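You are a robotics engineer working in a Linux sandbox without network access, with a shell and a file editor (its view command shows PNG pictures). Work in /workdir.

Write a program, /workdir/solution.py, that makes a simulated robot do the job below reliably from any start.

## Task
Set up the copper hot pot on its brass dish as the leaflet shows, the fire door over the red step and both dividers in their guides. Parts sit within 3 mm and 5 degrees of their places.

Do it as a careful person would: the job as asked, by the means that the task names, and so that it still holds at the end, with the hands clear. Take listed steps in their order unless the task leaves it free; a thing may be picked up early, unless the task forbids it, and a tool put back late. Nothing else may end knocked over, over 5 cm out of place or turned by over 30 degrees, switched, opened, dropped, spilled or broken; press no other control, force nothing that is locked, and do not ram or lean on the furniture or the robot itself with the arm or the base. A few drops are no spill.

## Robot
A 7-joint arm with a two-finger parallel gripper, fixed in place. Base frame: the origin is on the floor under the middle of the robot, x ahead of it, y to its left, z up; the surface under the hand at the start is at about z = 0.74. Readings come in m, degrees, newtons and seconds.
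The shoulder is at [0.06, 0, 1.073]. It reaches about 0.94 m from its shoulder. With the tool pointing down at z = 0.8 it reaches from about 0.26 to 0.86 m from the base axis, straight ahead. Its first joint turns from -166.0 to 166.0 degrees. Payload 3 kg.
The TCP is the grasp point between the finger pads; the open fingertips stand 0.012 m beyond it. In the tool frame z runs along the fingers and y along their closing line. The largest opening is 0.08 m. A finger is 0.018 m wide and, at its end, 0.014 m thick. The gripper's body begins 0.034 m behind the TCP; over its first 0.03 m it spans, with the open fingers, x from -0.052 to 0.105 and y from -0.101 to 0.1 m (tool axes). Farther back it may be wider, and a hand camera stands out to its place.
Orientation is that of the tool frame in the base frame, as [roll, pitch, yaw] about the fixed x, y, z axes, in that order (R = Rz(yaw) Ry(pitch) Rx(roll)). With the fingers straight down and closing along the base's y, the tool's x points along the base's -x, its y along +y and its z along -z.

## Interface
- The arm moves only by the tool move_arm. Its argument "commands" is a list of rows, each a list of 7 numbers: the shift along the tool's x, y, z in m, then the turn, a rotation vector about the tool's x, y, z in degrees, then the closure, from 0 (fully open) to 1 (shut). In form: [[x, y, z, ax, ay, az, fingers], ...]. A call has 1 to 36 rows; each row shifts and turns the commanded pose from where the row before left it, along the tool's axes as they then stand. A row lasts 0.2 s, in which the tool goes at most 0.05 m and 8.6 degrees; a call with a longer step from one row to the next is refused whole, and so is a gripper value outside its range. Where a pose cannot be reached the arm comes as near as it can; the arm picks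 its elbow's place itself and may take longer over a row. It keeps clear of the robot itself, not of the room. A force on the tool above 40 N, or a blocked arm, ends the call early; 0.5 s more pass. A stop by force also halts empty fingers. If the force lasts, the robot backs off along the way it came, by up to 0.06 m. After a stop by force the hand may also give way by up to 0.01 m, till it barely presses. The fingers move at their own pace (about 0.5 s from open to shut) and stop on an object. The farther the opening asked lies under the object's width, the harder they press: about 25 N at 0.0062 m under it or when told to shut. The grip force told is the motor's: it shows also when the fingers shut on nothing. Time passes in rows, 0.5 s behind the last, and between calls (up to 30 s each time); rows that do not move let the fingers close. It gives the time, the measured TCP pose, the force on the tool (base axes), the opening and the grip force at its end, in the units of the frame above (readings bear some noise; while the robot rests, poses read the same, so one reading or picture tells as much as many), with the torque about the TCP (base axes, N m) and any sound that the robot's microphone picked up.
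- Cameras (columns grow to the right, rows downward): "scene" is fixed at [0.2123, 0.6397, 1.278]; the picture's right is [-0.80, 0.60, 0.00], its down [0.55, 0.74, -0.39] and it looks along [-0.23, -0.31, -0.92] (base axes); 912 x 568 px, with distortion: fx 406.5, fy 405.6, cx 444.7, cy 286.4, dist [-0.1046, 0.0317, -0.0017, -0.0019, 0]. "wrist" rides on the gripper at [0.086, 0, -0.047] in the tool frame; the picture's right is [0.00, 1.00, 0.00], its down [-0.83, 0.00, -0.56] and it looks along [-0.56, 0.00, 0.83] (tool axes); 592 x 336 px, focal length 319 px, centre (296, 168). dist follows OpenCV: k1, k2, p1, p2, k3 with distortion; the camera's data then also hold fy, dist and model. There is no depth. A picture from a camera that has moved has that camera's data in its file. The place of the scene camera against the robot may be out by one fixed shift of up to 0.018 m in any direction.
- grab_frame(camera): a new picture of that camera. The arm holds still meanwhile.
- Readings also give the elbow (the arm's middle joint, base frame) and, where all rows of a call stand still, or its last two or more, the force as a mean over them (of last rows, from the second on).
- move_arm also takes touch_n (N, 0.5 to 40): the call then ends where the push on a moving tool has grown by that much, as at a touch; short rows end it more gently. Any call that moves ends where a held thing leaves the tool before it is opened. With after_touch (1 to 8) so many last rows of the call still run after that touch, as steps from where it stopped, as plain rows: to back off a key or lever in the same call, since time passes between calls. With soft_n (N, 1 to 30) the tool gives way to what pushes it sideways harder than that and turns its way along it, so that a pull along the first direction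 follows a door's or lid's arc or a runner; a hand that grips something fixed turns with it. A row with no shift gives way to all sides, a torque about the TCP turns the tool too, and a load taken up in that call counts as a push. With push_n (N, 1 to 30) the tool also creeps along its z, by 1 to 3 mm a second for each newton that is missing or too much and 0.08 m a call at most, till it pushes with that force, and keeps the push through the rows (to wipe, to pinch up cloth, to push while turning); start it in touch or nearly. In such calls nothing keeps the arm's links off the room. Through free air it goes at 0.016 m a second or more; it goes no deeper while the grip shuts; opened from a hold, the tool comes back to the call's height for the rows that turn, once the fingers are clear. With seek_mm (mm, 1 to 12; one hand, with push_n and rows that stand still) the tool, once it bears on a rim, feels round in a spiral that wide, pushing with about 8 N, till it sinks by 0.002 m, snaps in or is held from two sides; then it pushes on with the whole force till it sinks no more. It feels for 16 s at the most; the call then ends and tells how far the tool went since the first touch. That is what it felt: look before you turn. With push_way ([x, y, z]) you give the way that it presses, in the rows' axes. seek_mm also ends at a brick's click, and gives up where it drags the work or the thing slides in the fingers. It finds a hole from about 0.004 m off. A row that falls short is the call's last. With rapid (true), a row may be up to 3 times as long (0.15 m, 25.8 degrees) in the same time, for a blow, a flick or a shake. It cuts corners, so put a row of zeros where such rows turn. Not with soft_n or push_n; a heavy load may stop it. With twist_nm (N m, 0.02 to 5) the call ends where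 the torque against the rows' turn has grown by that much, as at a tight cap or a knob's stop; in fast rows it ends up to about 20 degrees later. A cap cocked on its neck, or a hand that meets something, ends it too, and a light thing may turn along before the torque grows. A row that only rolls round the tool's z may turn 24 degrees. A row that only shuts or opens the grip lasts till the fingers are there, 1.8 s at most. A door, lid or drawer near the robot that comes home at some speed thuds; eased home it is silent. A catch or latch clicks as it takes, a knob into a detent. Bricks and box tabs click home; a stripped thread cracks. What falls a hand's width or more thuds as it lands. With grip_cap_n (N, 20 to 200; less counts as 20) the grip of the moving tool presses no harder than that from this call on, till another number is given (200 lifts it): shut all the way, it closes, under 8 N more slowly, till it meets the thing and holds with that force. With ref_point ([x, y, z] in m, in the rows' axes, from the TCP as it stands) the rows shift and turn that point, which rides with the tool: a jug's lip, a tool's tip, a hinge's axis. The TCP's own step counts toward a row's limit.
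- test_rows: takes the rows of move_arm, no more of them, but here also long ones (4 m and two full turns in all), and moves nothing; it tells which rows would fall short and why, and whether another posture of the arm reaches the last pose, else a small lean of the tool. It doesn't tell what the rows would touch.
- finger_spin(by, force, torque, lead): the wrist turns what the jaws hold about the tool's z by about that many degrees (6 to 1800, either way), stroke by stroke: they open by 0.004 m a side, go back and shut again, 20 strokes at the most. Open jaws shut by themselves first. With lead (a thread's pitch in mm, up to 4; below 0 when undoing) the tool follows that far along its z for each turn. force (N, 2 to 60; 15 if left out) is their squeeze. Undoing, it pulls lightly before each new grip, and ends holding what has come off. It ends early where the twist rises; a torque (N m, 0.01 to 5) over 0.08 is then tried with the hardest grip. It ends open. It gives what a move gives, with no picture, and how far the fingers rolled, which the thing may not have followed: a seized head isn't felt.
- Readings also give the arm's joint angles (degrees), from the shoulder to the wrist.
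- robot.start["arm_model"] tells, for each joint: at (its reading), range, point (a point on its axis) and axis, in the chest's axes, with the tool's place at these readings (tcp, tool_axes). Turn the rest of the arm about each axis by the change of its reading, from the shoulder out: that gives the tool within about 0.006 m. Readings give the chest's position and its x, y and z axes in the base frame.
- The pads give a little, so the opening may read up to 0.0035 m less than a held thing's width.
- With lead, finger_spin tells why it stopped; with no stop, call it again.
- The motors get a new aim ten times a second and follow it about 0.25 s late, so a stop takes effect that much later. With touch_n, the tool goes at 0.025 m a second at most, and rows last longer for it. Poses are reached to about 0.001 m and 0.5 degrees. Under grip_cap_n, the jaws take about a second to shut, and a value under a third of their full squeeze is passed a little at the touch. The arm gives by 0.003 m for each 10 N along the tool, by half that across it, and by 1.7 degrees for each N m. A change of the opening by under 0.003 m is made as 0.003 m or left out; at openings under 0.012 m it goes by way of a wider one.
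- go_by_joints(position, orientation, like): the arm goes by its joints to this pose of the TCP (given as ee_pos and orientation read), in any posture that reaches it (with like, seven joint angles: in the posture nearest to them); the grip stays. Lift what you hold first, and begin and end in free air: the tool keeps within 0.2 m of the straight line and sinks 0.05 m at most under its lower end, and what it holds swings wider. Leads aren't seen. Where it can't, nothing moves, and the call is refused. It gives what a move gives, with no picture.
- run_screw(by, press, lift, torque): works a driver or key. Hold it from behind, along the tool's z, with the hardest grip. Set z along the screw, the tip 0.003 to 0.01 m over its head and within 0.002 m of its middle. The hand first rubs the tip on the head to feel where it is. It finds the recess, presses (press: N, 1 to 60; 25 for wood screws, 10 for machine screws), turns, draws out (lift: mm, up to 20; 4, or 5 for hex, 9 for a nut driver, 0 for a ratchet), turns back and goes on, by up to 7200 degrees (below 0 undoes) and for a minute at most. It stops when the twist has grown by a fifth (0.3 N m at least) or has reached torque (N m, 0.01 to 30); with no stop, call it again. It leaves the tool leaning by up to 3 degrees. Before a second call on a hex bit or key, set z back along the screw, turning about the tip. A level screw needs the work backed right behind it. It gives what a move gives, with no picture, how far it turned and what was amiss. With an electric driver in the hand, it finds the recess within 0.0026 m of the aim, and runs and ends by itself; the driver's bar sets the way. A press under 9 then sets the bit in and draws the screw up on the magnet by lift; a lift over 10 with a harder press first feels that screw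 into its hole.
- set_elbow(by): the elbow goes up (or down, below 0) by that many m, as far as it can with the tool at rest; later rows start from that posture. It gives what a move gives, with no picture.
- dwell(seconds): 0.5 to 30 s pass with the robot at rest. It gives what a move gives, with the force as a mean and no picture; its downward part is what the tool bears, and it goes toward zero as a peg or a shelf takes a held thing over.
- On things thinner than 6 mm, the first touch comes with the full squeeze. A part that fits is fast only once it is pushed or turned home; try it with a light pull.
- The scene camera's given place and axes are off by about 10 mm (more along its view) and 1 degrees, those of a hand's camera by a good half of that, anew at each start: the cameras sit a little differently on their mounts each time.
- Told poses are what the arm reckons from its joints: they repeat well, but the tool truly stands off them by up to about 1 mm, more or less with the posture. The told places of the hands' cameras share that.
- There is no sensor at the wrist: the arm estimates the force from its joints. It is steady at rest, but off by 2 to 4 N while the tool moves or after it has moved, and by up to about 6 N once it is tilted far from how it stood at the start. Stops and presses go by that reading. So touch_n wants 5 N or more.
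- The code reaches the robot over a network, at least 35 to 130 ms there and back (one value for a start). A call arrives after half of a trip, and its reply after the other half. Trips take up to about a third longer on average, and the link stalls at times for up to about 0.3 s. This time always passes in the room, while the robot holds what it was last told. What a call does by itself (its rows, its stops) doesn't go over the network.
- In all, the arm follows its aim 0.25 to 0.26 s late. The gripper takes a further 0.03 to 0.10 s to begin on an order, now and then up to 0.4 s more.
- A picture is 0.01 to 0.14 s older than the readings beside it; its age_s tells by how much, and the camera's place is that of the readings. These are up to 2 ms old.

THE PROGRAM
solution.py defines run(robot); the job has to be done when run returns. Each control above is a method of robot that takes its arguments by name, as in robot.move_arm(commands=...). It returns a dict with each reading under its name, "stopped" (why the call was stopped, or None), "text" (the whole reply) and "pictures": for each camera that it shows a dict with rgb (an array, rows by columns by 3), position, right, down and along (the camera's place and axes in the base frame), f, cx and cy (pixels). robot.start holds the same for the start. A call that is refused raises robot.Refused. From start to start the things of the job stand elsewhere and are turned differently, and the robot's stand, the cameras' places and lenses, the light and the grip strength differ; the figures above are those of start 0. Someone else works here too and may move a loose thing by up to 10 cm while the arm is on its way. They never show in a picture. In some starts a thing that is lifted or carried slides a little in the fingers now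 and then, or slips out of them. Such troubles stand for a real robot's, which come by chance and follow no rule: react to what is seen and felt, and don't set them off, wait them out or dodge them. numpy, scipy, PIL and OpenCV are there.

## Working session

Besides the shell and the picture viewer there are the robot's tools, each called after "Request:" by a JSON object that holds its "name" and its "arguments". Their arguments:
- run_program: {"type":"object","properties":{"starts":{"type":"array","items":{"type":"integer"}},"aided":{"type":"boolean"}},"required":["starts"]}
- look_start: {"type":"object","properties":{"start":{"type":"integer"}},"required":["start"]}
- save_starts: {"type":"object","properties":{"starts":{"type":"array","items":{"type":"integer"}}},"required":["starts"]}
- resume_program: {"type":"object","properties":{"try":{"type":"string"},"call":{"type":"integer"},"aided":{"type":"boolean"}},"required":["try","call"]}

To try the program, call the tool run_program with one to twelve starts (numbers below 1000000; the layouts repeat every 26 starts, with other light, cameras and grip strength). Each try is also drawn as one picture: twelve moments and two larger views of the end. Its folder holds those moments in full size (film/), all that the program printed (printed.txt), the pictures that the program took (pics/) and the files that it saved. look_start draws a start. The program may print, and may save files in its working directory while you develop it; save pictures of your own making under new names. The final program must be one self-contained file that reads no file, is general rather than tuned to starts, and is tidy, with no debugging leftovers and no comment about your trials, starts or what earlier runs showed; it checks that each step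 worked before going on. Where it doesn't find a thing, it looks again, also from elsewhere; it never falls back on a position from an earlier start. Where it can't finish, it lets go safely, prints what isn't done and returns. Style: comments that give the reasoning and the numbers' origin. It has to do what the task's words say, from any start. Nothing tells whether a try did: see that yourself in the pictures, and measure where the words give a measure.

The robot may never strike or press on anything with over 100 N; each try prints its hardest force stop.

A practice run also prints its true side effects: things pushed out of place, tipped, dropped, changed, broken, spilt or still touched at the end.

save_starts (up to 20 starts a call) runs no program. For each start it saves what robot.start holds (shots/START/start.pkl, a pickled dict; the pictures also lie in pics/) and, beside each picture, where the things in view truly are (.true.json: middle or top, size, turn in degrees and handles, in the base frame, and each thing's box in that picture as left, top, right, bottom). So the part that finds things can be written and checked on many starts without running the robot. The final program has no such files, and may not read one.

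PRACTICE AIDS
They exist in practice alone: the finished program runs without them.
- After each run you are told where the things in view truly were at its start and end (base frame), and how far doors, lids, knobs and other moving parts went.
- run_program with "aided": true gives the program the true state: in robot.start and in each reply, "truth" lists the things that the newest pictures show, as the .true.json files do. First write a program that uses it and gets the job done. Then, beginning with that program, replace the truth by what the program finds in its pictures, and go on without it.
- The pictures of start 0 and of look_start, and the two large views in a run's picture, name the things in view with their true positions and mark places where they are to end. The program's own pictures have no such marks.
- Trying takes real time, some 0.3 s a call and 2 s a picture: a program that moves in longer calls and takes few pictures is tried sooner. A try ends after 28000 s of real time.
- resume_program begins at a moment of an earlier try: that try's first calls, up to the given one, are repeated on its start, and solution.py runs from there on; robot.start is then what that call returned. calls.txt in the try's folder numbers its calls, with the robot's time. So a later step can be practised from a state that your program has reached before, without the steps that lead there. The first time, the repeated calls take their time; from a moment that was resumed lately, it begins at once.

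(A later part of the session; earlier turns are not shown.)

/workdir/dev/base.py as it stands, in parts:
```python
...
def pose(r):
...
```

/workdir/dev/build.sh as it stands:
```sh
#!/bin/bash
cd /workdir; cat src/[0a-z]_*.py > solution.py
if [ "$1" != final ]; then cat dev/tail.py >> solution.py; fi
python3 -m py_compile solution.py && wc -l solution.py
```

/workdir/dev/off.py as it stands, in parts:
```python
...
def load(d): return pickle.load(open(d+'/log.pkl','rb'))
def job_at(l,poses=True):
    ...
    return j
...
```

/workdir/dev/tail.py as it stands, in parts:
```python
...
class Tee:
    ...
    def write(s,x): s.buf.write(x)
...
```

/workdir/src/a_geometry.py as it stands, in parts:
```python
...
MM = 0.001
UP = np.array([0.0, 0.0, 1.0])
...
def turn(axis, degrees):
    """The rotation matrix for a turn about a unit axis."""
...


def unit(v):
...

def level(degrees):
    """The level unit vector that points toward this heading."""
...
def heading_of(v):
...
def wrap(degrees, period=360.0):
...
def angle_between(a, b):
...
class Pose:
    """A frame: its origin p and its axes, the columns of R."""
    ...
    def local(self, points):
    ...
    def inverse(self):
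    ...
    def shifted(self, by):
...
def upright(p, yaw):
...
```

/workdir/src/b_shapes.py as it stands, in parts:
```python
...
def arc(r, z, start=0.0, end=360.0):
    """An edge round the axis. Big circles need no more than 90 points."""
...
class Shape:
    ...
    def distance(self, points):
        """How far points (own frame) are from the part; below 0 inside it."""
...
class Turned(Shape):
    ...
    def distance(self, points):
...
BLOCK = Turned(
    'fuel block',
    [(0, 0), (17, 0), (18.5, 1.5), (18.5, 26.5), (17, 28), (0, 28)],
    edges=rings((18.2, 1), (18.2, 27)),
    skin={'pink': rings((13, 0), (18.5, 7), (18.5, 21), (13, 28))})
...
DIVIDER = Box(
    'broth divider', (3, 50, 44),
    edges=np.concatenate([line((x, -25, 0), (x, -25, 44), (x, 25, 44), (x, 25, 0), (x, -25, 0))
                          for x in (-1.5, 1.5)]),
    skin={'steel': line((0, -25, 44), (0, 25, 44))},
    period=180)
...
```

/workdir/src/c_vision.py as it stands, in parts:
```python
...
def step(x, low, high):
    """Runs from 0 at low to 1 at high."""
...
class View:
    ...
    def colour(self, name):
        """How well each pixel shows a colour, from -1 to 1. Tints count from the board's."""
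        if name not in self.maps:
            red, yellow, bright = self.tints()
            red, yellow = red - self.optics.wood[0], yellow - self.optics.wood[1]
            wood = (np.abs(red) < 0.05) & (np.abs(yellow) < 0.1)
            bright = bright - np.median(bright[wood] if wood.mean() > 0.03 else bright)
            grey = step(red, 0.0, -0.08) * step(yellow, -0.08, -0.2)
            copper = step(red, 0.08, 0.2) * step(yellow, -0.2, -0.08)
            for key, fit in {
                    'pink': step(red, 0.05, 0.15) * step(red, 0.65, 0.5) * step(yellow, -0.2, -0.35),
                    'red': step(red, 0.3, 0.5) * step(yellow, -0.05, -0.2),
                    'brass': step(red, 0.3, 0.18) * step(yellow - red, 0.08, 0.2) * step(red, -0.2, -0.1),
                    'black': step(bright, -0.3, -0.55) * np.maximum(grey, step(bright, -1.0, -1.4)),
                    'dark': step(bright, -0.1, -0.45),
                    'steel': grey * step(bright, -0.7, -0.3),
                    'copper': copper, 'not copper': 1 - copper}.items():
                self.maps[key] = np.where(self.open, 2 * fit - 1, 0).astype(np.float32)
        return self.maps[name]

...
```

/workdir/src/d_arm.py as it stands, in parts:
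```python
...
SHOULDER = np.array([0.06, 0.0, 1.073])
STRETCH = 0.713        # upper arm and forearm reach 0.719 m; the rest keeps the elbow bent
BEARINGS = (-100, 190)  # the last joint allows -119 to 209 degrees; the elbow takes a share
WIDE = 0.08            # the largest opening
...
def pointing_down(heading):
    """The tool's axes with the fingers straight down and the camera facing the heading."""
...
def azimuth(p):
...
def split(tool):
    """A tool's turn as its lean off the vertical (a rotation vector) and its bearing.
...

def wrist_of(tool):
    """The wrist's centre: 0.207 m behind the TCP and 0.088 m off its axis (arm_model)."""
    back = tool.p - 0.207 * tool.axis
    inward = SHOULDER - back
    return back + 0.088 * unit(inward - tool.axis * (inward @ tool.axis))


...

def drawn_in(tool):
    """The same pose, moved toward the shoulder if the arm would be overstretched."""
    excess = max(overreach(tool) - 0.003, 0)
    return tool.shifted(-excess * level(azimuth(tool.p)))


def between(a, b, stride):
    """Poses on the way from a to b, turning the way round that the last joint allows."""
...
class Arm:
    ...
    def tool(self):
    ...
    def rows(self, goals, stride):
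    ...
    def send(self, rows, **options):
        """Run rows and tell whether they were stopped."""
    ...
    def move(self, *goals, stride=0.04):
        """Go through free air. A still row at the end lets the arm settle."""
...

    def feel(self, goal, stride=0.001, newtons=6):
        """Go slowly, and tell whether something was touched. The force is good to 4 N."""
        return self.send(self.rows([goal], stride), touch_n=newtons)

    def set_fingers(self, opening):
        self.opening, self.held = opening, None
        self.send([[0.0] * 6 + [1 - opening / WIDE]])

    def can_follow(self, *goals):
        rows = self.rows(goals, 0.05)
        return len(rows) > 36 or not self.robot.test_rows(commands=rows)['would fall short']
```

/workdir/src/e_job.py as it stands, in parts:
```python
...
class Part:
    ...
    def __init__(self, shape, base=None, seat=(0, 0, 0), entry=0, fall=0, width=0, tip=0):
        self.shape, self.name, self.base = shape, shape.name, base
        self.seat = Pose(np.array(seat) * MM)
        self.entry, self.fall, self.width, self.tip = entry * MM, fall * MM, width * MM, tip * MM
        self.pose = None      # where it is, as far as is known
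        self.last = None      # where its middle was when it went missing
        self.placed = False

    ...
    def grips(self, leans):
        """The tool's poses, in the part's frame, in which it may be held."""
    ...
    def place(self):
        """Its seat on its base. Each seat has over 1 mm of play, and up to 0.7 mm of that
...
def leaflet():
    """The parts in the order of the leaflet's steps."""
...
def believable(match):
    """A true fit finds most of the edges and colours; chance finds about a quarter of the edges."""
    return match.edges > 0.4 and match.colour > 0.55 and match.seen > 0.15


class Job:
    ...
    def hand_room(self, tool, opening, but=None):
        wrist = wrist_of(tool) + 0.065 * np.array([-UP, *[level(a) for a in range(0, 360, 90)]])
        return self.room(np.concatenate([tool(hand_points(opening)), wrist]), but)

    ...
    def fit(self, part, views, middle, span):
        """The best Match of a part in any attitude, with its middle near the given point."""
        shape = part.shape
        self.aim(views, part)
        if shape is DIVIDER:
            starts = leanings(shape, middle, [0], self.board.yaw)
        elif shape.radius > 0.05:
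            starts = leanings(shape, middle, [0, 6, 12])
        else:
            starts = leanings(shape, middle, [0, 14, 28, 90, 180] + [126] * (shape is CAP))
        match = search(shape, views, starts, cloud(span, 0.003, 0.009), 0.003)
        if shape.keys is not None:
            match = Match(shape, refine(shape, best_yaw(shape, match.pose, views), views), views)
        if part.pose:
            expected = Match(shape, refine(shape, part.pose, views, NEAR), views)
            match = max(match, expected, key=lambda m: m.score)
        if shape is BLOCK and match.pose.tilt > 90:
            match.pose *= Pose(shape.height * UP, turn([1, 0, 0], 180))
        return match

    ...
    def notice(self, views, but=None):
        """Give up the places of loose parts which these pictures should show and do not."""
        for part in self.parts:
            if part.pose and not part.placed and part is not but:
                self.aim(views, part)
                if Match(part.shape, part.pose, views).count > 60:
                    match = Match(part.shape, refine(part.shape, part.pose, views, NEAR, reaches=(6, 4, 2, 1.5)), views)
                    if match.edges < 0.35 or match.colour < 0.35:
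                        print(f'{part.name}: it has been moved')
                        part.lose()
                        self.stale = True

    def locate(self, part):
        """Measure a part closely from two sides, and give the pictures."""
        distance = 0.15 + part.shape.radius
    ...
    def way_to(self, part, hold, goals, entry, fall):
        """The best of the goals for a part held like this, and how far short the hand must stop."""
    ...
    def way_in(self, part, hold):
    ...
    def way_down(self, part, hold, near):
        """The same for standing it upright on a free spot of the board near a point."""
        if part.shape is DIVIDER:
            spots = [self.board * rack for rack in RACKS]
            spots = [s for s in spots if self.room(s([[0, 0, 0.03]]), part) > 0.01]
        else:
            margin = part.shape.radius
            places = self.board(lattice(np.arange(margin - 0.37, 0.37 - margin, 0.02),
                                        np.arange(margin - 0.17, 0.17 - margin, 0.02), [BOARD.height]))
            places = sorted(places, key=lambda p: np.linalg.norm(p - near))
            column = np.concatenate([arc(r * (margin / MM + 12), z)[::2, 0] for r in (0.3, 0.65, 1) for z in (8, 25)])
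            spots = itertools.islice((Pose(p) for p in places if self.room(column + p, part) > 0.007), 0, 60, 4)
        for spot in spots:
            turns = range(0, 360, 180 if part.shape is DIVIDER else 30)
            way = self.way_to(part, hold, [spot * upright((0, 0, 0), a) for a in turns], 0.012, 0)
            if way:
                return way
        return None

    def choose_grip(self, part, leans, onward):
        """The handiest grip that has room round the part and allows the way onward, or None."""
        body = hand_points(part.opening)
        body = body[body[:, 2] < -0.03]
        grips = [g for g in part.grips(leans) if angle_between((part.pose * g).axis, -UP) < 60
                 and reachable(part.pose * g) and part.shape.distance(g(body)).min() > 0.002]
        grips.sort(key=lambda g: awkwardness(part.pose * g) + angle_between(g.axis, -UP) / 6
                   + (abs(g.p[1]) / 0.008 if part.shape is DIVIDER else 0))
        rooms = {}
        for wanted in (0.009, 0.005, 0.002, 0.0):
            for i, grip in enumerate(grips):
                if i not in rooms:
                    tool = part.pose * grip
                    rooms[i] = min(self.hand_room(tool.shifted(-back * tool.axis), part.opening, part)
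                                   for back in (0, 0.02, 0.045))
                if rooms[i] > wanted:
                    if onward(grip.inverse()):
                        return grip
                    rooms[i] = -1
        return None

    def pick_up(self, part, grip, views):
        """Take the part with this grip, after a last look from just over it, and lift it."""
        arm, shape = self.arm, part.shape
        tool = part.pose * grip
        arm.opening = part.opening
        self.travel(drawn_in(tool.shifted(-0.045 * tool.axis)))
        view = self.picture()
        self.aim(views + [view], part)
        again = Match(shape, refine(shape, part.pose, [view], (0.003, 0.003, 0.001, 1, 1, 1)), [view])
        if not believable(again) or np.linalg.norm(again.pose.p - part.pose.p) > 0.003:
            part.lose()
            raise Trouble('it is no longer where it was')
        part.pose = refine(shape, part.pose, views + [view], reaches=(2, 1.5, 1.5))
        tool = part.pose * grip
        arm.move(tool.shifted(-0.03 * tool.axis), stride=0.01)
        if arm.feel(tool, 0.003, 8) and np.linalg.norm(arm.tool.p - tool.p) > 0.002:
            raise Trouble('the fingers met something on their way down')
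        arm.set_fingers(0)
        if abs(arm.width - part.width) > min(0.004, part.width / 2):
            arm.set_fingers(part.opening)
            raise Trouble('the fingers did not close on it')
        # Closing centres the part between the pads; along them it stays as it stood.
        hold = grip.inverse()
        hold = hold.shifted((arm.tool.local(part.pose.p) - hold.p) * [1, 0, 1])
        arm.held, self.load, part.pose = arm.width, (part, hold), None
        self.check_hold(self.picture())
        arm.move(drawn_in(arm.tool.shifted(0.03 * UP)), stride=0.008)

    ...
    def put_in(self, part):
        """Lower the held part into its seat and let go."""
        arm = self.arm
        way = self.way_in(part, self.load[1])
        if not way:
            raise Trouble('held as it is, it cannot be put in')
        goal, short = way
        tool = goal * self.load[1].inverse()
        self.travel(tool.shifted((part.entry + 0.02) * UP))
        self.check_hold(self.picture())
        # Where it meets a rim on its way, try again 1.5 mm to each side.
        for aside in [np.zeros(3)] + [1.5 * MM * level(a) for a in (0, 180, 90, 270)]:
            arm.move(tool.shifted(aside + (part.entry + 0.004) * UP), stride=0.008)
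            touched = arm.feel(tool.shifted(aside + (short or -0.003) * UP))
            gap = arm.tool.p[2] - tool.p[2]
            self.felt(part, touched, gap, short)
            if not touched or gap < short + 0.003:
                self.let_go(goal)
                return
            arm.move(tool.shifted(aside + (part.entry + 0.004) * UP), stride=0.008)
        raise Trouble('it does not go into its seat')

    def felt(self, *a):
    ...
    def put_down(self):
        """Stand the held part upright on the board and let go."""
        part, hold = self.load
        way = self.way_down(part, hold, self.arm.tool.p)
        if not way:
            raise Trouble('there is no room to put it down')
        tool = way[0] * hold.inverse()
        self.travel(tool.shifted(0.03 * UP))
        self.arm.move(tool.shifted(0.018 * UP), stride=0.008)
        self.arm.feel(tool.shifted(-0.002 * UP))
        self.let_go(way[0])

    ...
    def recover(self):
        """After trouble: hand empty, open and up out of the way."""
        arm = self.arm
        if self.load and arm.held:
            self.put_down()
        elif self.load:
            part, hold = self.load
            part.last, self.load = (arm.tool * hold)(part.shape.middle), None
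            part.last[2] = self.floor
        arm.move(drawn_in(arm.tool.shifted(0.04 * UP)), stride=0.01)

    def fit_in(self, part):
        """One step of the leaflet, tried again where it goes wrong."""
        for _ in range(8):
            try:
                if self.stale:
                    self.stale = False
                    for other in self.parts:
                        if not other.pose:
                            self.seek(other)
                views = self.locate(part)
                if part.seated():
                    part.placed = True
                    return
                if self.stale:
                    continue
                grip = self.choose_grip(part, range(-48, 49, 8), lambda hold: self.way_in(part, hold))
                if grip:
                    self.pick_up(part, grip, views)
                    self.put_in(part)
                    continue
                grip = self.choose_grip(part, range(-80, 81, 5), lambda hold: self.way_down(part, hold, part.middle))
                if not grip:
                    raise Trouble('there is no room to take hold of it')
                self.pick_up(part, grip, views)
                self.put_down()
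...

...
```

View /tmp/a.png

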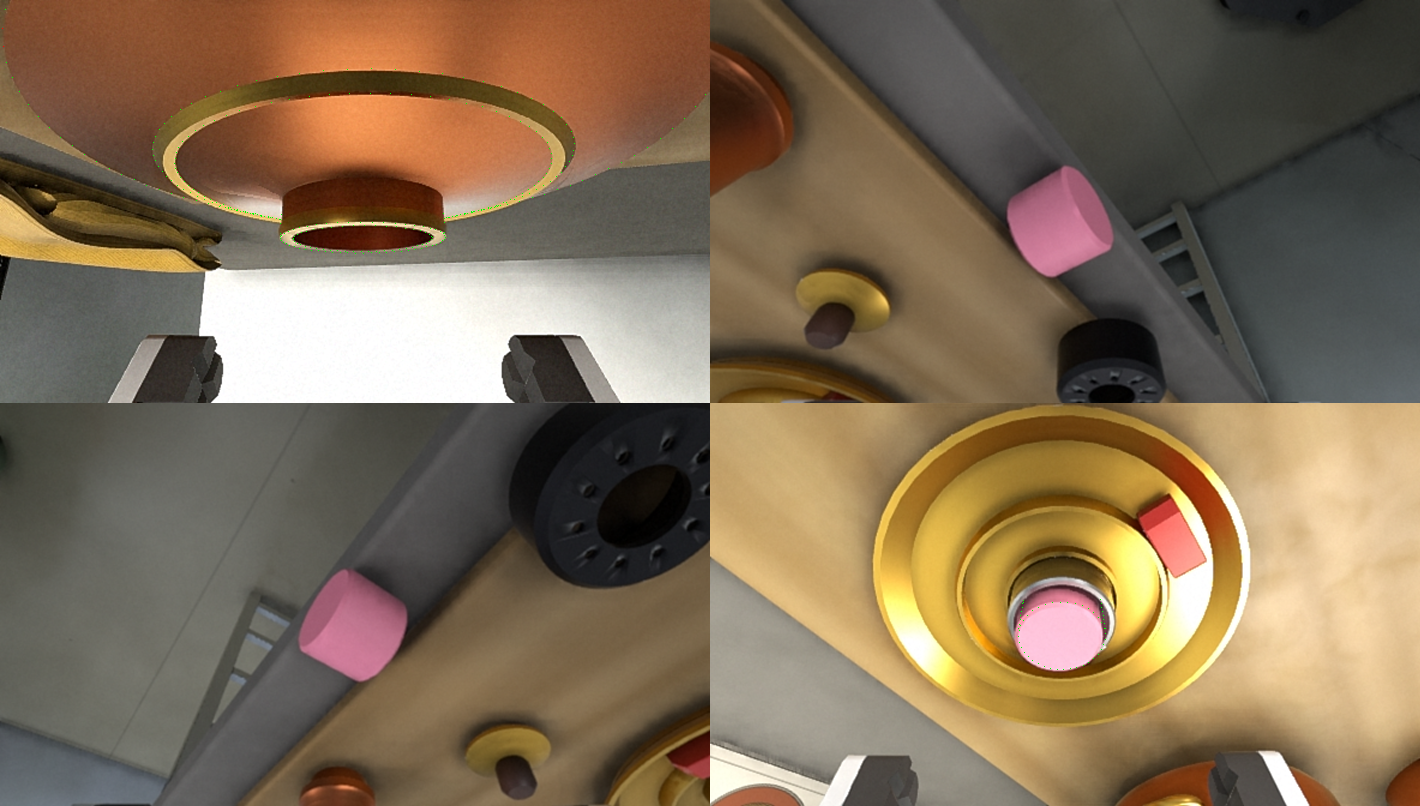

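```bash
cd /workdir && python3 - <<'E'
s=open('src/d_arm.py').read()
a=s.index("def wrist_of(tool):"); b=s.index("def drawn_in(tool):")
s=s[:a]+'''def posture(tool):
    """With the elbow up: the wrist's centre, the forearm's direction and the side it comes from.

    By arm_model the wrist is 0.207 m behind the TCP and 0.088 m off its axis, upper arm and
    forearm span 0.327 and 0.393 m, and the forearm's axis is 12 degrees steeper than its span.
    """
    back = tool.p - 0.207 * tool.axis
    forearm = back - SHOULDER
    for _ in range(3):
        side = unit(tool.axis * (forearm @ tool.axis) - forearm)
        wrist = back + 0.088 * side
        out = np.linalg.norm(wrist - SHOULDER)
        dip = np.degrees(np.arccos(min((0.393 ** 2 + out ** 2 - 0.327 ** 2) / (2 * 0.393 * out), 1))) + 12
        forearm = turn(level(azimuth(wrist) + 90), dip) @ unit(wrist - SHOULDER)
    return wrist, forearm, side


def overreach(tool):
    return np.linalg.norm(posture(tool)[0] - SHOULDER) - STRETCH


def reachable(tool):
    """Whether the arm gets there with the elbow up and the wrist bent its usual way."""
    wrist, forearm, side = posture(tool)
    twist = -heading_of(side @ tool.R)
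    return (FOLD < np.linalg.norm(wrist - SHOULDER) < STRETCH and angle_between(forearm, tool.axis) > 12
            and side @ level(azimuth(wrist)) < -0.2 and BEARINGS[0] <= split(tool)[1] <= BEARINGS[1]
            and abs(wrap(twist + np.mean(BEARINGS))) < 155)


'''+s[b:]
s=s.replace("BEARINGS = (","FOLD = 0.27            # so near to the shoulder the wrist comes with the elbow 15 degrees off its stop\nBEARINGS = (")
a=s.index("    def feel(self"); b=s.index("    def set_fingers")
s=s[:a]+'''    def feel(self, goal, stride, newtons, near):
        """Go slowly till something is touched, and tell how far short of the goal that is.

        The force reading wanders by 4 N, so a stop that is not near the goal is tried again:
        a true obstacle stops the tool at the same place.
        """
        short = np.inf
        while True:
            touched = self.send(self.rows([goal], stride), touch_n=newtons)
            before, short = short, np.linalg.norm(self.tool.p - goal.p)
            if not touched or short < near or short > before - 1.5 * MM:
                return short

'''+s[b:]
a=s.index("    def can_follow")
s=s[:a]+'''    def untangle(self):
        """Bring the arm back to its usual posture if it has swung its elbow or wrist round."""
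        joints = self.reading['joint angles']
        if abs(joints[2]) > 75 or abs(joints[4]) > 100:
            heading = azimuth(self.tool.p)
            self.send(self.rows([self.tool.shifted(UP * (1.0 - self.tool.p[2]))], 0.02))
            self.reading = self.robot.go_by_joints(
                position=(SHOULDER + 0.5 * level(heading)).tolist(), orientation=[180, 0, wrap(heading + 180)],
                like=[heading, -5, 0, 125, 0, 60, 0])


'''
open('src/d_arm.py','w').write(s)

s=open('src/c_vision.py').read()
s=s.replace("'pink': step(red, 0.05, 0.15) *","'pink': step(red, -0.06, 0.04) *")
open('src/c_vision.py','w').write(s)

s=open('src/e_job.py').read()
s=s.replace("wrist = wrist_of(tool) +","wrist = posture(tool)[0] +")
s=s.replace("return match.edges > 0.4 and match.colour > 0.55 and match.seen > 0.15","return match.edges > 0.4 and match.colour > max(0.3, 1.45 - 2 * match.edges) and match.seen > 0.15")
s=s.replace("""        if arm.feel(tool, 0.003, 8) and np.linalg.norm(arm.tool.p - tool.p) > 0.002:
""","""        if arm.feel(tool, 0.003, 8, 0.002) > 0.002:
""")
s=s.replace("""            touched = arm.feel(tool.shifted(aside + (short or -0.003) * UP))
            gap = arm.tool.p[2] - tool.p[2]
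            self.felt(part, touched, gap, short)
            if not touched or gap < short + 0.003:
""","""            arm.feel(tool.shifted(aside + (short or -0.003) * UP), MM, 6, 0.003 if short else 0.005)
            gap = arm.tool.p[2] - tool.p[2]
            self.felt(part, None, gap, short)
            if gap < short + 0.003:
""")
s=s.replace("self.arm.feel(tool.shifted(-0.002 * UP))","self.arm.feel(tool.shifted(-0.002 * UP), MM, 6, 0.004)")
s=s.replace("""                        self.stale = True
""","""                        self.stale = True
                    elif believable(match):
                        part.pose = match.pose
""")
a=s.index("        for spot in spots:\n"); b=s.index("    def choose_grip")
s=s[:a]+'''        # Where the hand cannot lean so far, a squat part may be let go on the edge of its foot.
        spots, lean = list(spots), hold.inverse().axis
        axis = unit(np.cross(lean, -UP))
        for tilt in range(0, part.rights + 1, 8):
            R = turn(axis, min(tilt, angle_between(lean, -UP)))
            tipped = Pose(-UP * (part.shape.hull @ R[2]).min(), R)
            for spot in spots:
                turns = range(0, 360, 180 if part.shape is DIVIDER else 30)
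                way = self.way_to(part, hold, [spot * upright((0, 0, 0), a) * tipped for a in turns], 0.012, 0)
                if way:
                    return way
        return None

'''+s[b:]
s=s.replace("0, 60, 4)","0, 100, 10)")
s=s.replace("""        self.pose = None      # where it is""","""        # A part falls back on its foot from the tilt at which its middle is over the foot's
        # edge. Two thirds of that leave a margin.
        foot = np.hypot(*shape.hull[shape.hull[:, 2] < MM, :2].T).min() if shape is DIVIDER else shape.section[1][0] * MM
        self.rights = int(np.degrees(np.arctan2(foot, shape.height / 2)) * 2 / 3)
        self.pose = None      # where it is""")
s=s.replace("""        arm.move(drawn_in(arm.tool.shifted(0.04 * UP)), stride=0.01)

    def fit_in""","""        arm.send(arm.rows([drawn_in(arm.tool.shifted(0.04 * UP))], 0.01))
        arm.untangle()

    def fit_in""")
s=s.replace("""        grips = [g for g in part.grips(leans) if angle_between((part.pose * g).axis, -UP) < 60
                 and reachable(part.pose * g) and part.shape.distance(g(body)).min() > 0.002]
""","""        grips = [g for g in part.grips(leans) if angle_between((part.pose * g).axis, -UP) < 60
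                 and abs((part.pose * g).R[2, 1]) < 0.4 and reachable(part.pose * g)
                 and part.shape.distance(g(body)).min() > 0.002]
""")
s=s.replace("range(-80, 81, 5)","range(-96, 97, 8)")
s=s.replace("""        if shape is BLOCK and match.pose.tilt > 90:
""","""        # The block's ends look alike. One that lies has toppled off the board, top outward.
        if shape is BLOCK and match.pose.axis @ (UP + 0.5 * unit(middle - self.board.p)) < 0:
""")
open('src/e_job.py','w').write(s)
E
python3 - <<'E'
exec(open('/workdir/dev/off.py').read())
print([(p.name,p.rights) for p in leaflet()])
for b in (0,60,-60,150): 
    t=Pose([.5,.3,.8],pointing_down(azimuth(np.array([.5,.3,.8]))+b)); w,f,sd=posture(t); print(b,-heading_of(sd@t.R),angle_between(f,t.axis),reachable(t))
L=load('runs/014_start62'); l=L[18]; j=job_at(l); p=j.parts[2]; j.parts[1].placed=True
t0=time.time()
g=j.choose_grip(p, range(-48, 49, 8), lambda hold: j.way_in(p, hold)); print(g,time.time()-t0)
g=j.choose_grip(p, range(-96,97, 8), lambda hold: j.way_down(p, hold, p.middle)); print(time.time()-t0)
t=p.pose*g; print('pick lean',np.degrees(split(t)[0]),split(t)[1],'grip',angle_between(g.axis,-UP),angle_between(posture(t)[1],t.axis),p.pose.axis)
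w=j.way_down(p,g.inverse(),p.middle); t2=w[0]*g; print('down',j.board.local(w[0].p)*1000,w[0].tilt,np.degrees(split(t2)[0]),split(t2)[1],[int(reachable(x)) for x in between(t,t2,.025)])
E
```

```text
[('brass dish', 56), ('fuel holder', 43), ('fuel block', 33), ('burner ring', 43), ('fire stand', 40), ('copper pot', 29), ('broth divider', 2), ('broth divider', 2), ('ring lid', 51), ('flue pipe', 16), ('damper cap', 27)]
0 1.7043717894508605e-14 24.48975387488183 True
60 -59.99999999999999 24.48975387488183 True
-60 60.00000000000001 24.48975387488183 True
150 -150.00000000000003 24.48975387488183 True
None 0.017510175704956055
0.40222668647766113
pick lean [ 10.4 -10.8   0. ] 7.527164778738552 grip 72.00000000003723 16.15244613423496 [-0.7 -0.7  0.1]
down [  48.5 -151.5   14.3] 8.000000000806928 [-61.8  16.6   0. ] 38.37638027321037 [0, 0, 0, 1, 1, 1, 1, 1, 1, 1, 1, 1, 1, 1, 1]
```

```bash
cd /workdir && python3 - <<'E'
s=open('src/e_job.py').read()
s=s.replace("margin = part.shape.radius\n","margin = part.shape.radius + 0.012\n").replace("arc(r * (margin / MM + 12), z)","arc(r * margin / MM, z)")
open('src/e_job.py','w').write(s)
E
dev/build.sh
```

```text
1450 solution.py
```

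Request:
{"name": "run_program", "arguments": {"starts": [62,70,72,98], "aided": true}}

```text
start 62: the program ran to its end; ended at 532 s after 247 calls; force stops 0; side effects: none; picture: runs/015_start62/film.png
truly, at the start (base frame, m): fuel holder middle [0.295, 0.49, 0.763], turned -45.0 degrees; fuel block middle [0.41, 0.262, 0.758], turned -46.0 degrees; burner ring middle [0.369, 0.351, 0.765], turned -45.0 degrees; fire stand middle [0.179, 0.592, 0.781], turned -167.0 degrees; copper pot middle [0.404, 0.644, 0.803], turned -45.0 degrees; broth divider middle [0.602, 0.19, 0.774], turned -45.0 degrees; broth divider middle [0.659, 0.133, 0.774], turned -45.0 degrees; ring lid middle [0.759, 0.271, 0.77], turned -15.0 degrees; flue pipe middle [0.527, 0.233, 0.783], turned 80.0 degrees; damper cap middle [0.503, 0.326, 0.766], turned -114.0 degrees; bamboo board middle [0.521, 0.433, 0.752], turned -45.0 degrees; brass dish middle [0.553, 0.465, 0.76], turned -45.0 degrees
truly, at the end (base frame, m): fire stand middle [0.552, 0.465, 0.788], turned -45.0 degrees; copper pot middle [0.554, 0.465, 0.862], turned -45.0 degrees; ring lid middle [0.554, 0.466, 0.887], turned 0.0 degrees; flue pipe middle [0.553, 0.465, 0.934], turned 94.0 degrees; damper cap middle [0.553, 0.465, 0.973], turned -129.0 degrees; brass dish middle [0.553, 0.465, 0.76], turned -45.0 degrees; bamboo board middle [0.521, 0.433, 0.752], turned -45.0 degrees; hot pot leaflet middle [0.654, 0.812, 0.873], turned -58.0 degrees
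   put_down, call 50
cpu 108 s, 83 pictures

start 70: the program ran to its end; ended at 489 s after 230 calls; force stops 0; side effects: none; picture: runs/015_start70/film.png
truly, at the start (base frame, m): fuel holder middle [0.06, 0.627, 0.763], turned -62.0 degrees; fuel block middle [0.051, 0.541, 0.76], turned 176.0 degrees; burner ring middle [0.173, 0.56, 0.765], turned -153.0 degrees; fire stand middle [-0.096, 0.617, 0.783], turned 0.0 degrees; copper pot middle [-0.02, 0.791, 0.803], turned 0.0 degrees; broth divider middle [0.442, 0.61, 0.774], turned 0.0 degrees; broth divider middle [0.522, 0.61, 0.774], turned 0.0 degrees; ring lid middle [0.474, 0.771, 0.77], turned 73.0 degrees; flue pipe middle [0.389, 0.609, 0.783], turned -138.0 degrees; damper cap middle [0.284, 0.629, 0.766], turned 97.0 degrees; bamboo board middle [0.212, 0.725, 0.752], turned 0.0 degrees; brass dish middle [0.212, 0.77, 0.76], turned 0.0 degrees
truly, at the end (base frame, m): copper pot middle [0.212, 0.771, 0.862], turned 1.0 degrees; ring lid middle [0.212, 0.77, 0.887], turned 104.0 degrees; flue pipe middle [0.212, 0.771, 0.934], turned -108.0 degrees; damper cap middle [0.212, 0.772, 0.973], turned 112.0 degrees; brass dish middle [0.212, 0.77, 0.76], turned 0.0 degrees; bamboo board middle [0.212, 0.725, 0.752], turned 0.0 degrees; hot pot leaflet middle [0.024, 1.079, 0.873], turned 16.0 degrees

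cpu 63 s, 79 pictures

start 72: the program ran to its end; ended at 927 s after 347 calls; force stops 3, the hardest at 46 N; side effects: none; picture: runs/015_start72/film.png
truly, at the start (base frame, m): fuel holder middle [0.214, 0.532, 0.763], turned 50.0 degrees; fuel block middle [0.279, 0.506, 0.766], turned -45.0 degrees; burner ring middle [0.337, 0.448, 0.765], turned -45.0 degrees; fire stand middle [0.127, 0.634, 0.783], turned 175.0 degrees; copper pot middle [0.32, 0.726, 0.803], turned -52.0 degrees; broth divider middle [0.532, 0.26, 0.774], turned -45.0 degrees; broth divider middle [0.588, 0.204, 0.774], turned -45.0 degrees; ring lid middle [0.712, 0.387, 0.77], turned -9.0 degrees; flue pipe middle [0.464, 0.356, 0.783], turned -125.0 degrees; damper cap middle [0.383, 0.346, 0.766], turned -136.0 degrees; bamboo board middle [0.45, 0.504, 0.752], turned -45.0 degrees
truly, at the end (base frame, m): fuel holder middle [0.482, 0.536, 0.768], turned 20.0 degrees; fuel block middle [0.483, 0.536, 0.775], turned 15.0 degrees; burner ring middle [0.482, 0.536, 0.784], turned -45.0 degrees; fire stand middle [0.127, 0.634, 0.783], turned 175.0 degrees; copper pot middle [0.32, 0.726, 0.803], turned -52.0 degrees; broth divider middle [0.532, 0.26, 0.774], turned -45.0 degrees; broth divider middle [0.588, 0.204, 0.774], turned -45.0 degrees; ring lid middle [0.712, 0.387, 0.77], turned -9.0 degrees; flue pipe middle [0.464, 0.356, 0.783], turned -125.0 degrees; damper cap middle [0.383, 0.346, 0.766], turned -136.0 degrees
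burner ring: its pictures do not agree
burner ring: its pictures do not agree
burner ring: its pictures do not agree
burner ring: its pictures do not agree
   [call 338 t=902] STOP stopped in row 19: the force on the tool passed its limit at 40 N (the at [-0.0683, 0.6768, 1.1124]
burner ring: a move was stopped: stopped in row 19: the force on the tool passed its limit at 40 N (the readings are from after the stop); the commanded pose is now the measured one
   [call 342 t=914] STOP stopped in row 21: the force on the tool passed its limit at 46 N (the at [-0.0946, 0.673, 1.1069]
burner ring: a move was stopped: stopped in row 21: the force on the tool passed its limit at 46 N (the readings are from after the stop); the commanded pose is now the measured one
   [call 346 t=925] STOP stopped in row 21: the force on the tool passed its limit at 40 N (the at [-0.0933, 0.675, 1.1043]
burner ring: a move was stopped: stopped in row 21: the force on the tool passed its limit at 40 N (the readings are from after the stop); the commanded pose is now the measured one
Not done: the burner ring could not be put in its place
cpu 334 s, 158 pictures

start 98: the program ran to its end; ended at 648 s after 301 calls; force stops 0; side effects: none; picture: runs/015_start98/film.png
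truly, at the start (base frame, m): fuel holder middle [0.214, 0.532, 0.763], turned 50.0 degrees; fuel block middle [0.279, 0.506, 0.766], turned -45.0 degrees; burner ring middle [0.337, 0.448, 0.765], turned -45.0 degrees; fire stand middle [0.127, 0.634, 0.783], turned 175.0 degrees; copper pot middle [0.32, 0.726, 0.803], turned -52.0 degrees; broth divider middle [0.532, 0.26, 0.774], turned -45.0 degrees; broth divider middle [0.588, 0.204, 0.774], turned -45.0 degrees; ring lid middle [0.712, 0.387, 0.77], turned -9.0 degrees; flue pipe middle [0.464, 0.356, 0.783], turned -125.0 degrees; damper cap middle [0.383, 0.346, 0.766], turned -136.0 degrees; bamboo board middle [0.45, 0.504, 0.752], turned -45.0 degrees; brass dish middle [0.482, 0.536, 0.76], turned -45.0 degrees
truly, at the end (base frame, m): fire stand middle [0.482, 0.537, 0.788], turned -45.0 degrees; copper pot middle [0.482, 0.538, 0.862], turned -46.0 degrees; ring lid middle [0.481, 0.539, 0.887], turned 27.0 degrees; flue pipe middle [0.482, 0.537, 0.934], turned -109.0 degrees; damper cap middle [0.482, 0.538, 0.973], turned -121.0 degrees; brass dish middle [0.482, 0.536, 0.76], turned -45.0 degrees; bamboo board middle [0.45, 0.504, 0.752], turned -45.0 degrees; hot pot leaflet middle [0.548, 0.876, 0.873], turned -50.0 degrees
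fuel block: it does not go into its seat
   put_down, call 91
burner ring: it is no longer where it was
cpu 65 s, 94 pictures
```

```bash
cd /workdir; sed -n 12,42p runs/015_start72/full.txt | cut -c1-130; echo; sed -n 4,42p runs/015_start98/full.txt | cut -c1-130; grep -h "off place" runs/015_start{62,70,98}/full.txt | cut -c13-90
```

```text
   off place [-0.4 -0.6  0.8] seated True true rel dish [0. 0. 5.]
== fuel block  call 41 pic 17 t=110
   locate   fuel block    err [ 0.3 -0.7 -0.6] tilt 1.6/0 e0.60 c0.97 s0.99
   hold0    fuel block    err [ 0.5 -0.6 -0.8] tilt 1.4/0
   hold     fuel block    err [ 0.4  1.  -2.6] tilt 6.6/0 e0.54 c0.99 s0.45
   hold0    fuel block    err [ 0.2 -0.8 -0.3] tilt 0.4/1
   hold     fuel block    err [-1.  -0.3 -1.8] tilt 7.8/1 e0.67 c0.95 s0.45
   seat: touched None gap 1.8 short 2 lean 0 bearing 98 [0.4, -0.6, -0.2]
   locate   fuel block    err [ 0.2 -0.2 -0.5] tilt 1.9/0 e0.61 c0.95 s0.99
   off place [ 0.5  0.5 -0.1] seated True true rel dish [0.7 0.7 9. ]
== burner ring  call 62 pic 24 t=152
   locate   burner ring   err [ 0.6 -0.3 -0.7] tilt 0.2/0 e0.43 c0.72 s1.00
   hold0    burner ring   err [ 0.5 -0.3 -0.9] tilt 0.4/0
   hold     burner ring   err [ 0.5  0.2 -1.3] tilt 0.6/0 e0.51 c0.75 s0.40
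   hold0    burner ring   err [-0.   0.5 -0.5] tilt 0.1/1
   hold     burner ring   err [-0.2  1.1 -1. ] tilt 0.8/1 e0.61 c0.76 s0.41
   seat: touched None gap -0.3 short 0 lean 0 bearing 23 [-0.8, -1.0, 1.0]
   seek, call 83 pic 31
   seek     burner ring   err [-391.2  155.1  -26.5] tilt 41.9/0
   seek, call 103 pic 41
   seek     burner ring   err [-400.5  158.7  -28.6] tilt 16.1/0
burner ring: its pictures do not agree
   seek, call 124 pic 51
   seek     burner ring   err [-399.6  154.2  -21.8] tilt 25.0/0
   seek, call 144 pic 61
   seek     burner ring   err [-391.   159.7  -20.8] tilt 26.3/0
   seek, call 164 pic 71
   seek     burner ring   err [-223.8  318.4  -21.8] tilt 94.3/0
burner ring: its pictures do not agree
   seek, call 191 pic 84
   seek     burner ring   err [-395.   161.7  -24.8] tilt 23.3/0

== fuel holder  call 18 pic 9 t=39
   locate   fuel holder   err [-0.3  0.3 -0.6] tilt 1.3/0 e0.69 c1.00 s1.00
   hold0    fuel holder   err [-0.4  0.3 -0.5] tilt 1.8/0
   hold     fuel holder   err [-0.4  0.1 -0.2] tilt 1.6/0 e0.54 c1.00 s0.46
   hold0    fuel holder   err [-0.2  0.3 -0.6] tilt 0.2/2
   hold     fuel holder   err [ 0.   1.1 -1.2] tilt 0.7/2 e0.53 c0.91 s0.47
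   seat: touched None gap 1.0 short 0 lean 0 bearing 24 [1.6, 0.6, 0.6]
   locate   fuel holder   err [-0.6 -0.4 -0.3] tilt 1.1/0 e0.72 c1.00 s1.00
   off place [ 0.1 -0.5  0.6] seated True true rel dish [0. 0. 5.]
== fuel block  call 39 pic 16 t=93
   locate   fuel block    err [-0.  -0.5 -1. ] tilt 1.0/0 e0.76 c0.97 s0.99
   hold0    fuel block    err [-0.1  0.4 -1.2] tilt 1.4/1
   hold     fuel block    err [-0.2  1.8 -2.9] tilt 6.4/1 e0.59 c0.99 s0.43
   hold0    fuel block    err [-0.2  0.2 -1.9] tilt 0.2/1
   hold     fuel block    err [-0.2  1.  -2.8] tilt 6.9/1 e0.72 c0.98 s0.43
   seat: touched None gap 4.2 short 4 lean 0 bearing 24 [1.3, 0.0, -1.4]
   locate   fuel block    err [-2.4  1.8  1.5] tilt 11.2/0 e0.50 c0.95 s0.99
   off place [-2.1 -2.3  2.4] seated False true rel dish [ 0.7 -2.1  9. ]
   hold0    fuel block    err [-1.4  2.   0.1] tilt 10.3/3
   hold     fuel block    err [-6.4  8.  -4.9] tilt 13.4/3 e0.38 c1.00 s0.55
   hold0    fuel block    err [ 2.1  1.2 -0.2] tilt 0.3/9
   hold     fuel block    err [ 0.9  0.2 -3.1] tilt 4.5/9 e0.32 c0.96 s0.60
   seat: touched None gap 3.6 short 0 lean 8 bearing -7 [5.6, 2.8, 0.0]
   seat: touched None gap 3.3 short 0 lean 8 bearing -7 [-0.4, -0.9, 0.5]
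   seat: touched None gap 6.5 short 0 lean 8 bearing -6 [3.3, 0.2, 1.4]
   seat: touched None gap 3.2 short 0 lean 8 bearing -7 [0.0, -1.0, 0.1]
   seat: touched None gap 3.5 short 0 lean 8 bearing -6 [2.3, 4.8, -1.5]
fuel block: it does not go into its seat
   put_down, call 91
   locate   fuel block    err [-0.6 -0.4 -1.1] tilt 1.0/0 e0.77 c0.98 s0.99
   hold0    fuel block    err [-0.4 -0.6 -0.9] tilt 1.3/0
   hold     fuel block    err [-0.6  0.2 -1.6] tilt 5.6/0 e0.70 c0.99 s0.49
   hold0    fuel block    err [-0.2 -0.7 -1. ] tilt 0.5/1
   hold     fuel block    err [-0.2 -0.1 -1.7] tilt 6.4/1 e0.74 c0.95 s0.49
   seat: touched None gap 2.5 short 2 lean 0 bearing 24 [0.4, 0.9, -0.6]
   locate   fuel block    err [-0.9 -0.5 -0.8] tilt 1.3/0 e0.72 c0.98 s0.99
   off place [-0.1 -0.7  0. ] seated True true rel dish [0. 0. 9.]
== burner ring  call 119 pic 33 t=257
   locate   burner ring   err [-0.1 -0.4 -0.6] tilt 0.4/0 e0.66 c0.67 s1.00
 [-0.5 -0.2  0.6] seated True true rel dish [-0.7 -0.7  5. ]
 [-1.2 -2.1  0.6] seated True true rel dish [-1.4 -1.4  9. ]
 [ 0.7  0.4 -0.4] seated True true rel dish [ 0.7  0.7 19. ]
 [-0.4 -0.1  0.5] seated True true rel dish [0. 0. 5.]
 [-0.7  0.   0. ] seated True true rel dish [-0.7 -0.7 59. ]
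 [ 0.1  0.8 -0.5] seated True true rel dish [ -1.4 -53.7  71. ]
 [-1.4 -1.1 -0.5] seated True true rel dish [-0.7 54.4 71. ]
 [0.1 1.2 0. ] seated True true rel dish [ -0.    1.4 117. ]
 [-0.1  0.1 -0.4] seated True true rel dish [  0.    0.  150.5]
 [ 0.2 -0.2  1. ] seated True true rel dish [  0.    0.  206.5]
 [ 0.1 -0.3  0.3] seated True true rel dish [1. 0. 5.]
 [0.2 1.5 0.4] seated True true rel dish [0. 2. 9.]
 [ 0.2  0.9 -0.6] seated True true rel dish [ 0.  1. 19.]
 [-1.  -0.1  0.1] seated True true rel dish [-1.  0.  5.]
 [-0.6  0.2  0.2] seated True true rel dish [-1.  1. 59.]
 [-0.   0.8 -0.5] seated True true rel dish [  0. -53.  71.]
 [-0.1  0.  -0.2] seated True true rel dish [ 0. 53. 71.]
 [ 0.1 -0.2 -0.2] seated True true rel dish [  0.   0. 117.]
 [-0.1  0.4 -0.4] seated True true rel dish [  0.    1.  150.5]
 [-0.2  1.   0.8] seated True true rel dish [  0.    2.  206.5]
 [ 0.1 -0.5  0.6] seated True true rel dish [0. 0. 5.]
 [-2.1 -2.3  2.4] seated False true rel dish [ 0.7 -2.1  9. ]
 [-0.1 -0.7  0. ] seated True true rel dish [0. 0. 9.]
 [-0.9  0.1 -0.6] seated True true rel dish [-0.7  0.7 19. ]
 [-0.7  0.1  0.5] seated True true rel dish [0. 0. 5.]
 [ 0.6 -0.2 -0.3] seated True true rel dish [ 1.4  0.  59. ]
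 [-0.4  0.  -0. ] seated True true rel dish [  0.7 -54.4  71. ]
 [0.2 0.5 0.1] seated True true rel dish [-0.7 54.4 71. ]
 [-0.9  0.1  0.3] seated True true rel dish [  0.   0. 117.]
 [-1.3  0.6 -0.1] seated True true rel dish [ -0.7   0.7 150.5]
 [-0.7  0.3  1. ] seated True true rel dish [ -1.4   1.4 206.5]
```

View /workdir/runs/015_start62/film.png

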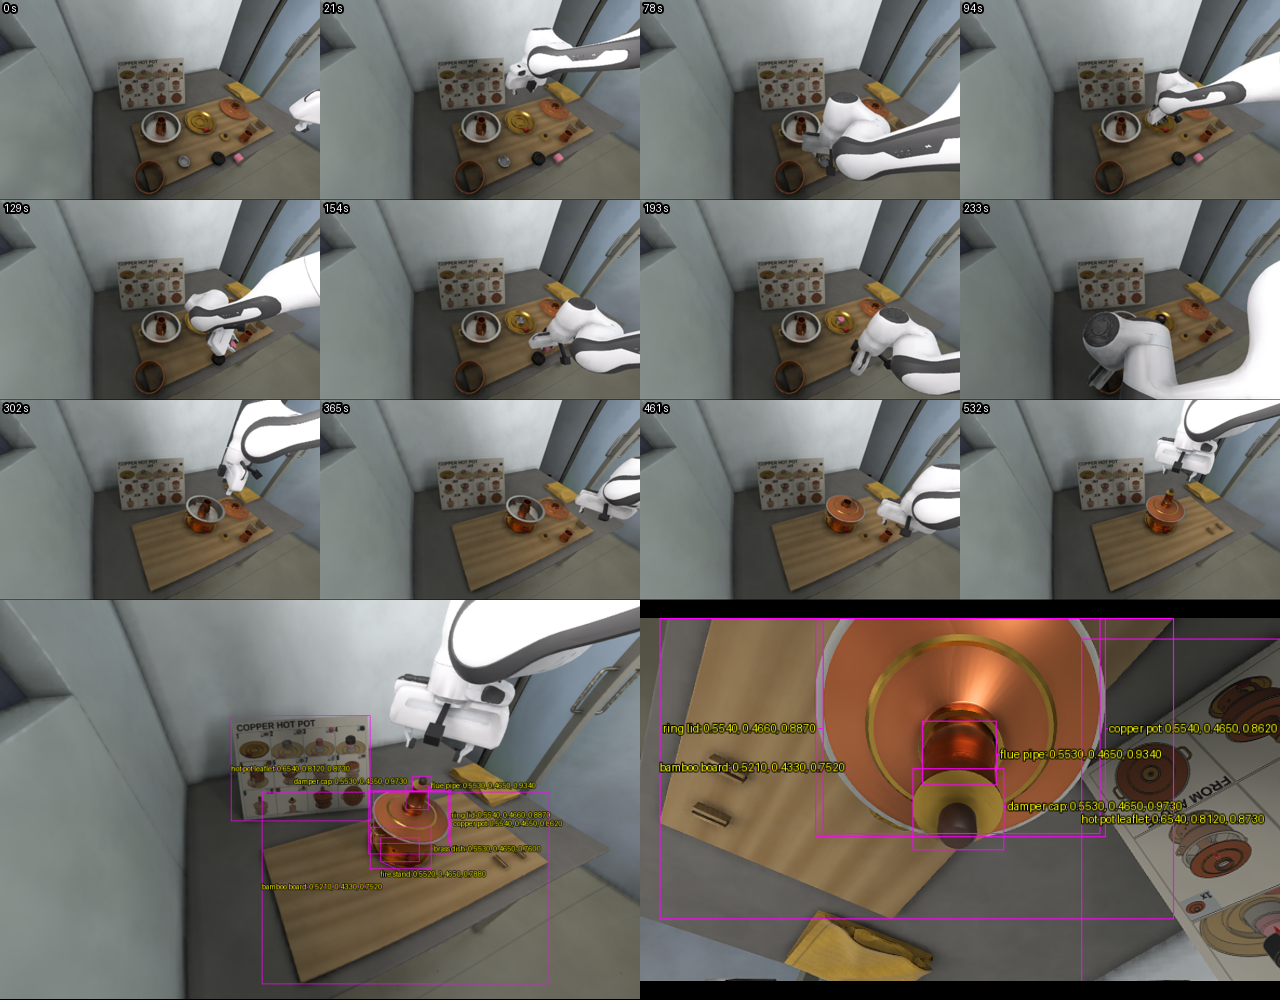

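```bash
cd /workdir && ls && ls src dev runs && wc -l src/* && cat dev/build.sh
```

```text
__pycache__
dev
pics
runs
shots
solution.py
src
start0
dev:
base.py
build.sh
cal0.py
col.py
crop.py
geo.py
lg.py
m.py
mont.py
o1.py
o2.py
off.py
rect.py
rz.py
side.py
t1.py
tail.py
tail_full.py
tail_survey.py
vt.py

runs:
002_start1
004_start22
005_start25
006_start25
007_start20
008_start20
009_start13
010_start20
011_start26
011_start27
011_start28
011_start29
011_start30
011_start31
011_start32
011_start33
011_start34
011_start35
011_start36
011_start37
012_start38
012_start40
012_start41
012_start42
012_start43
012_start44
012_start45
012_start47
012_start48
012_start49
012_start50
012_start51
013_start39
013_start46
014_start62
014_start65
014_start70
015_start62
015_start70
015_start72
015_start98

src:
a_geometry.py
b_shapes.py
c_vision.py
d_arm.py
e_job.py
   92 src/a_geometry.py
  222 src/b_shapes.py
  319 src/c_vision.py
  175 src/d_arm.py
  550 src/e_job.py
 1358 total
#!/bin/bash
cd /workdir; cat src/[0a-z]_*.py > solution.py
if [ "$1" != final ]; then cat dev/tail.py >> solution.py; fi
python3 -m py_compile solution.py && wc -l solution.py
```

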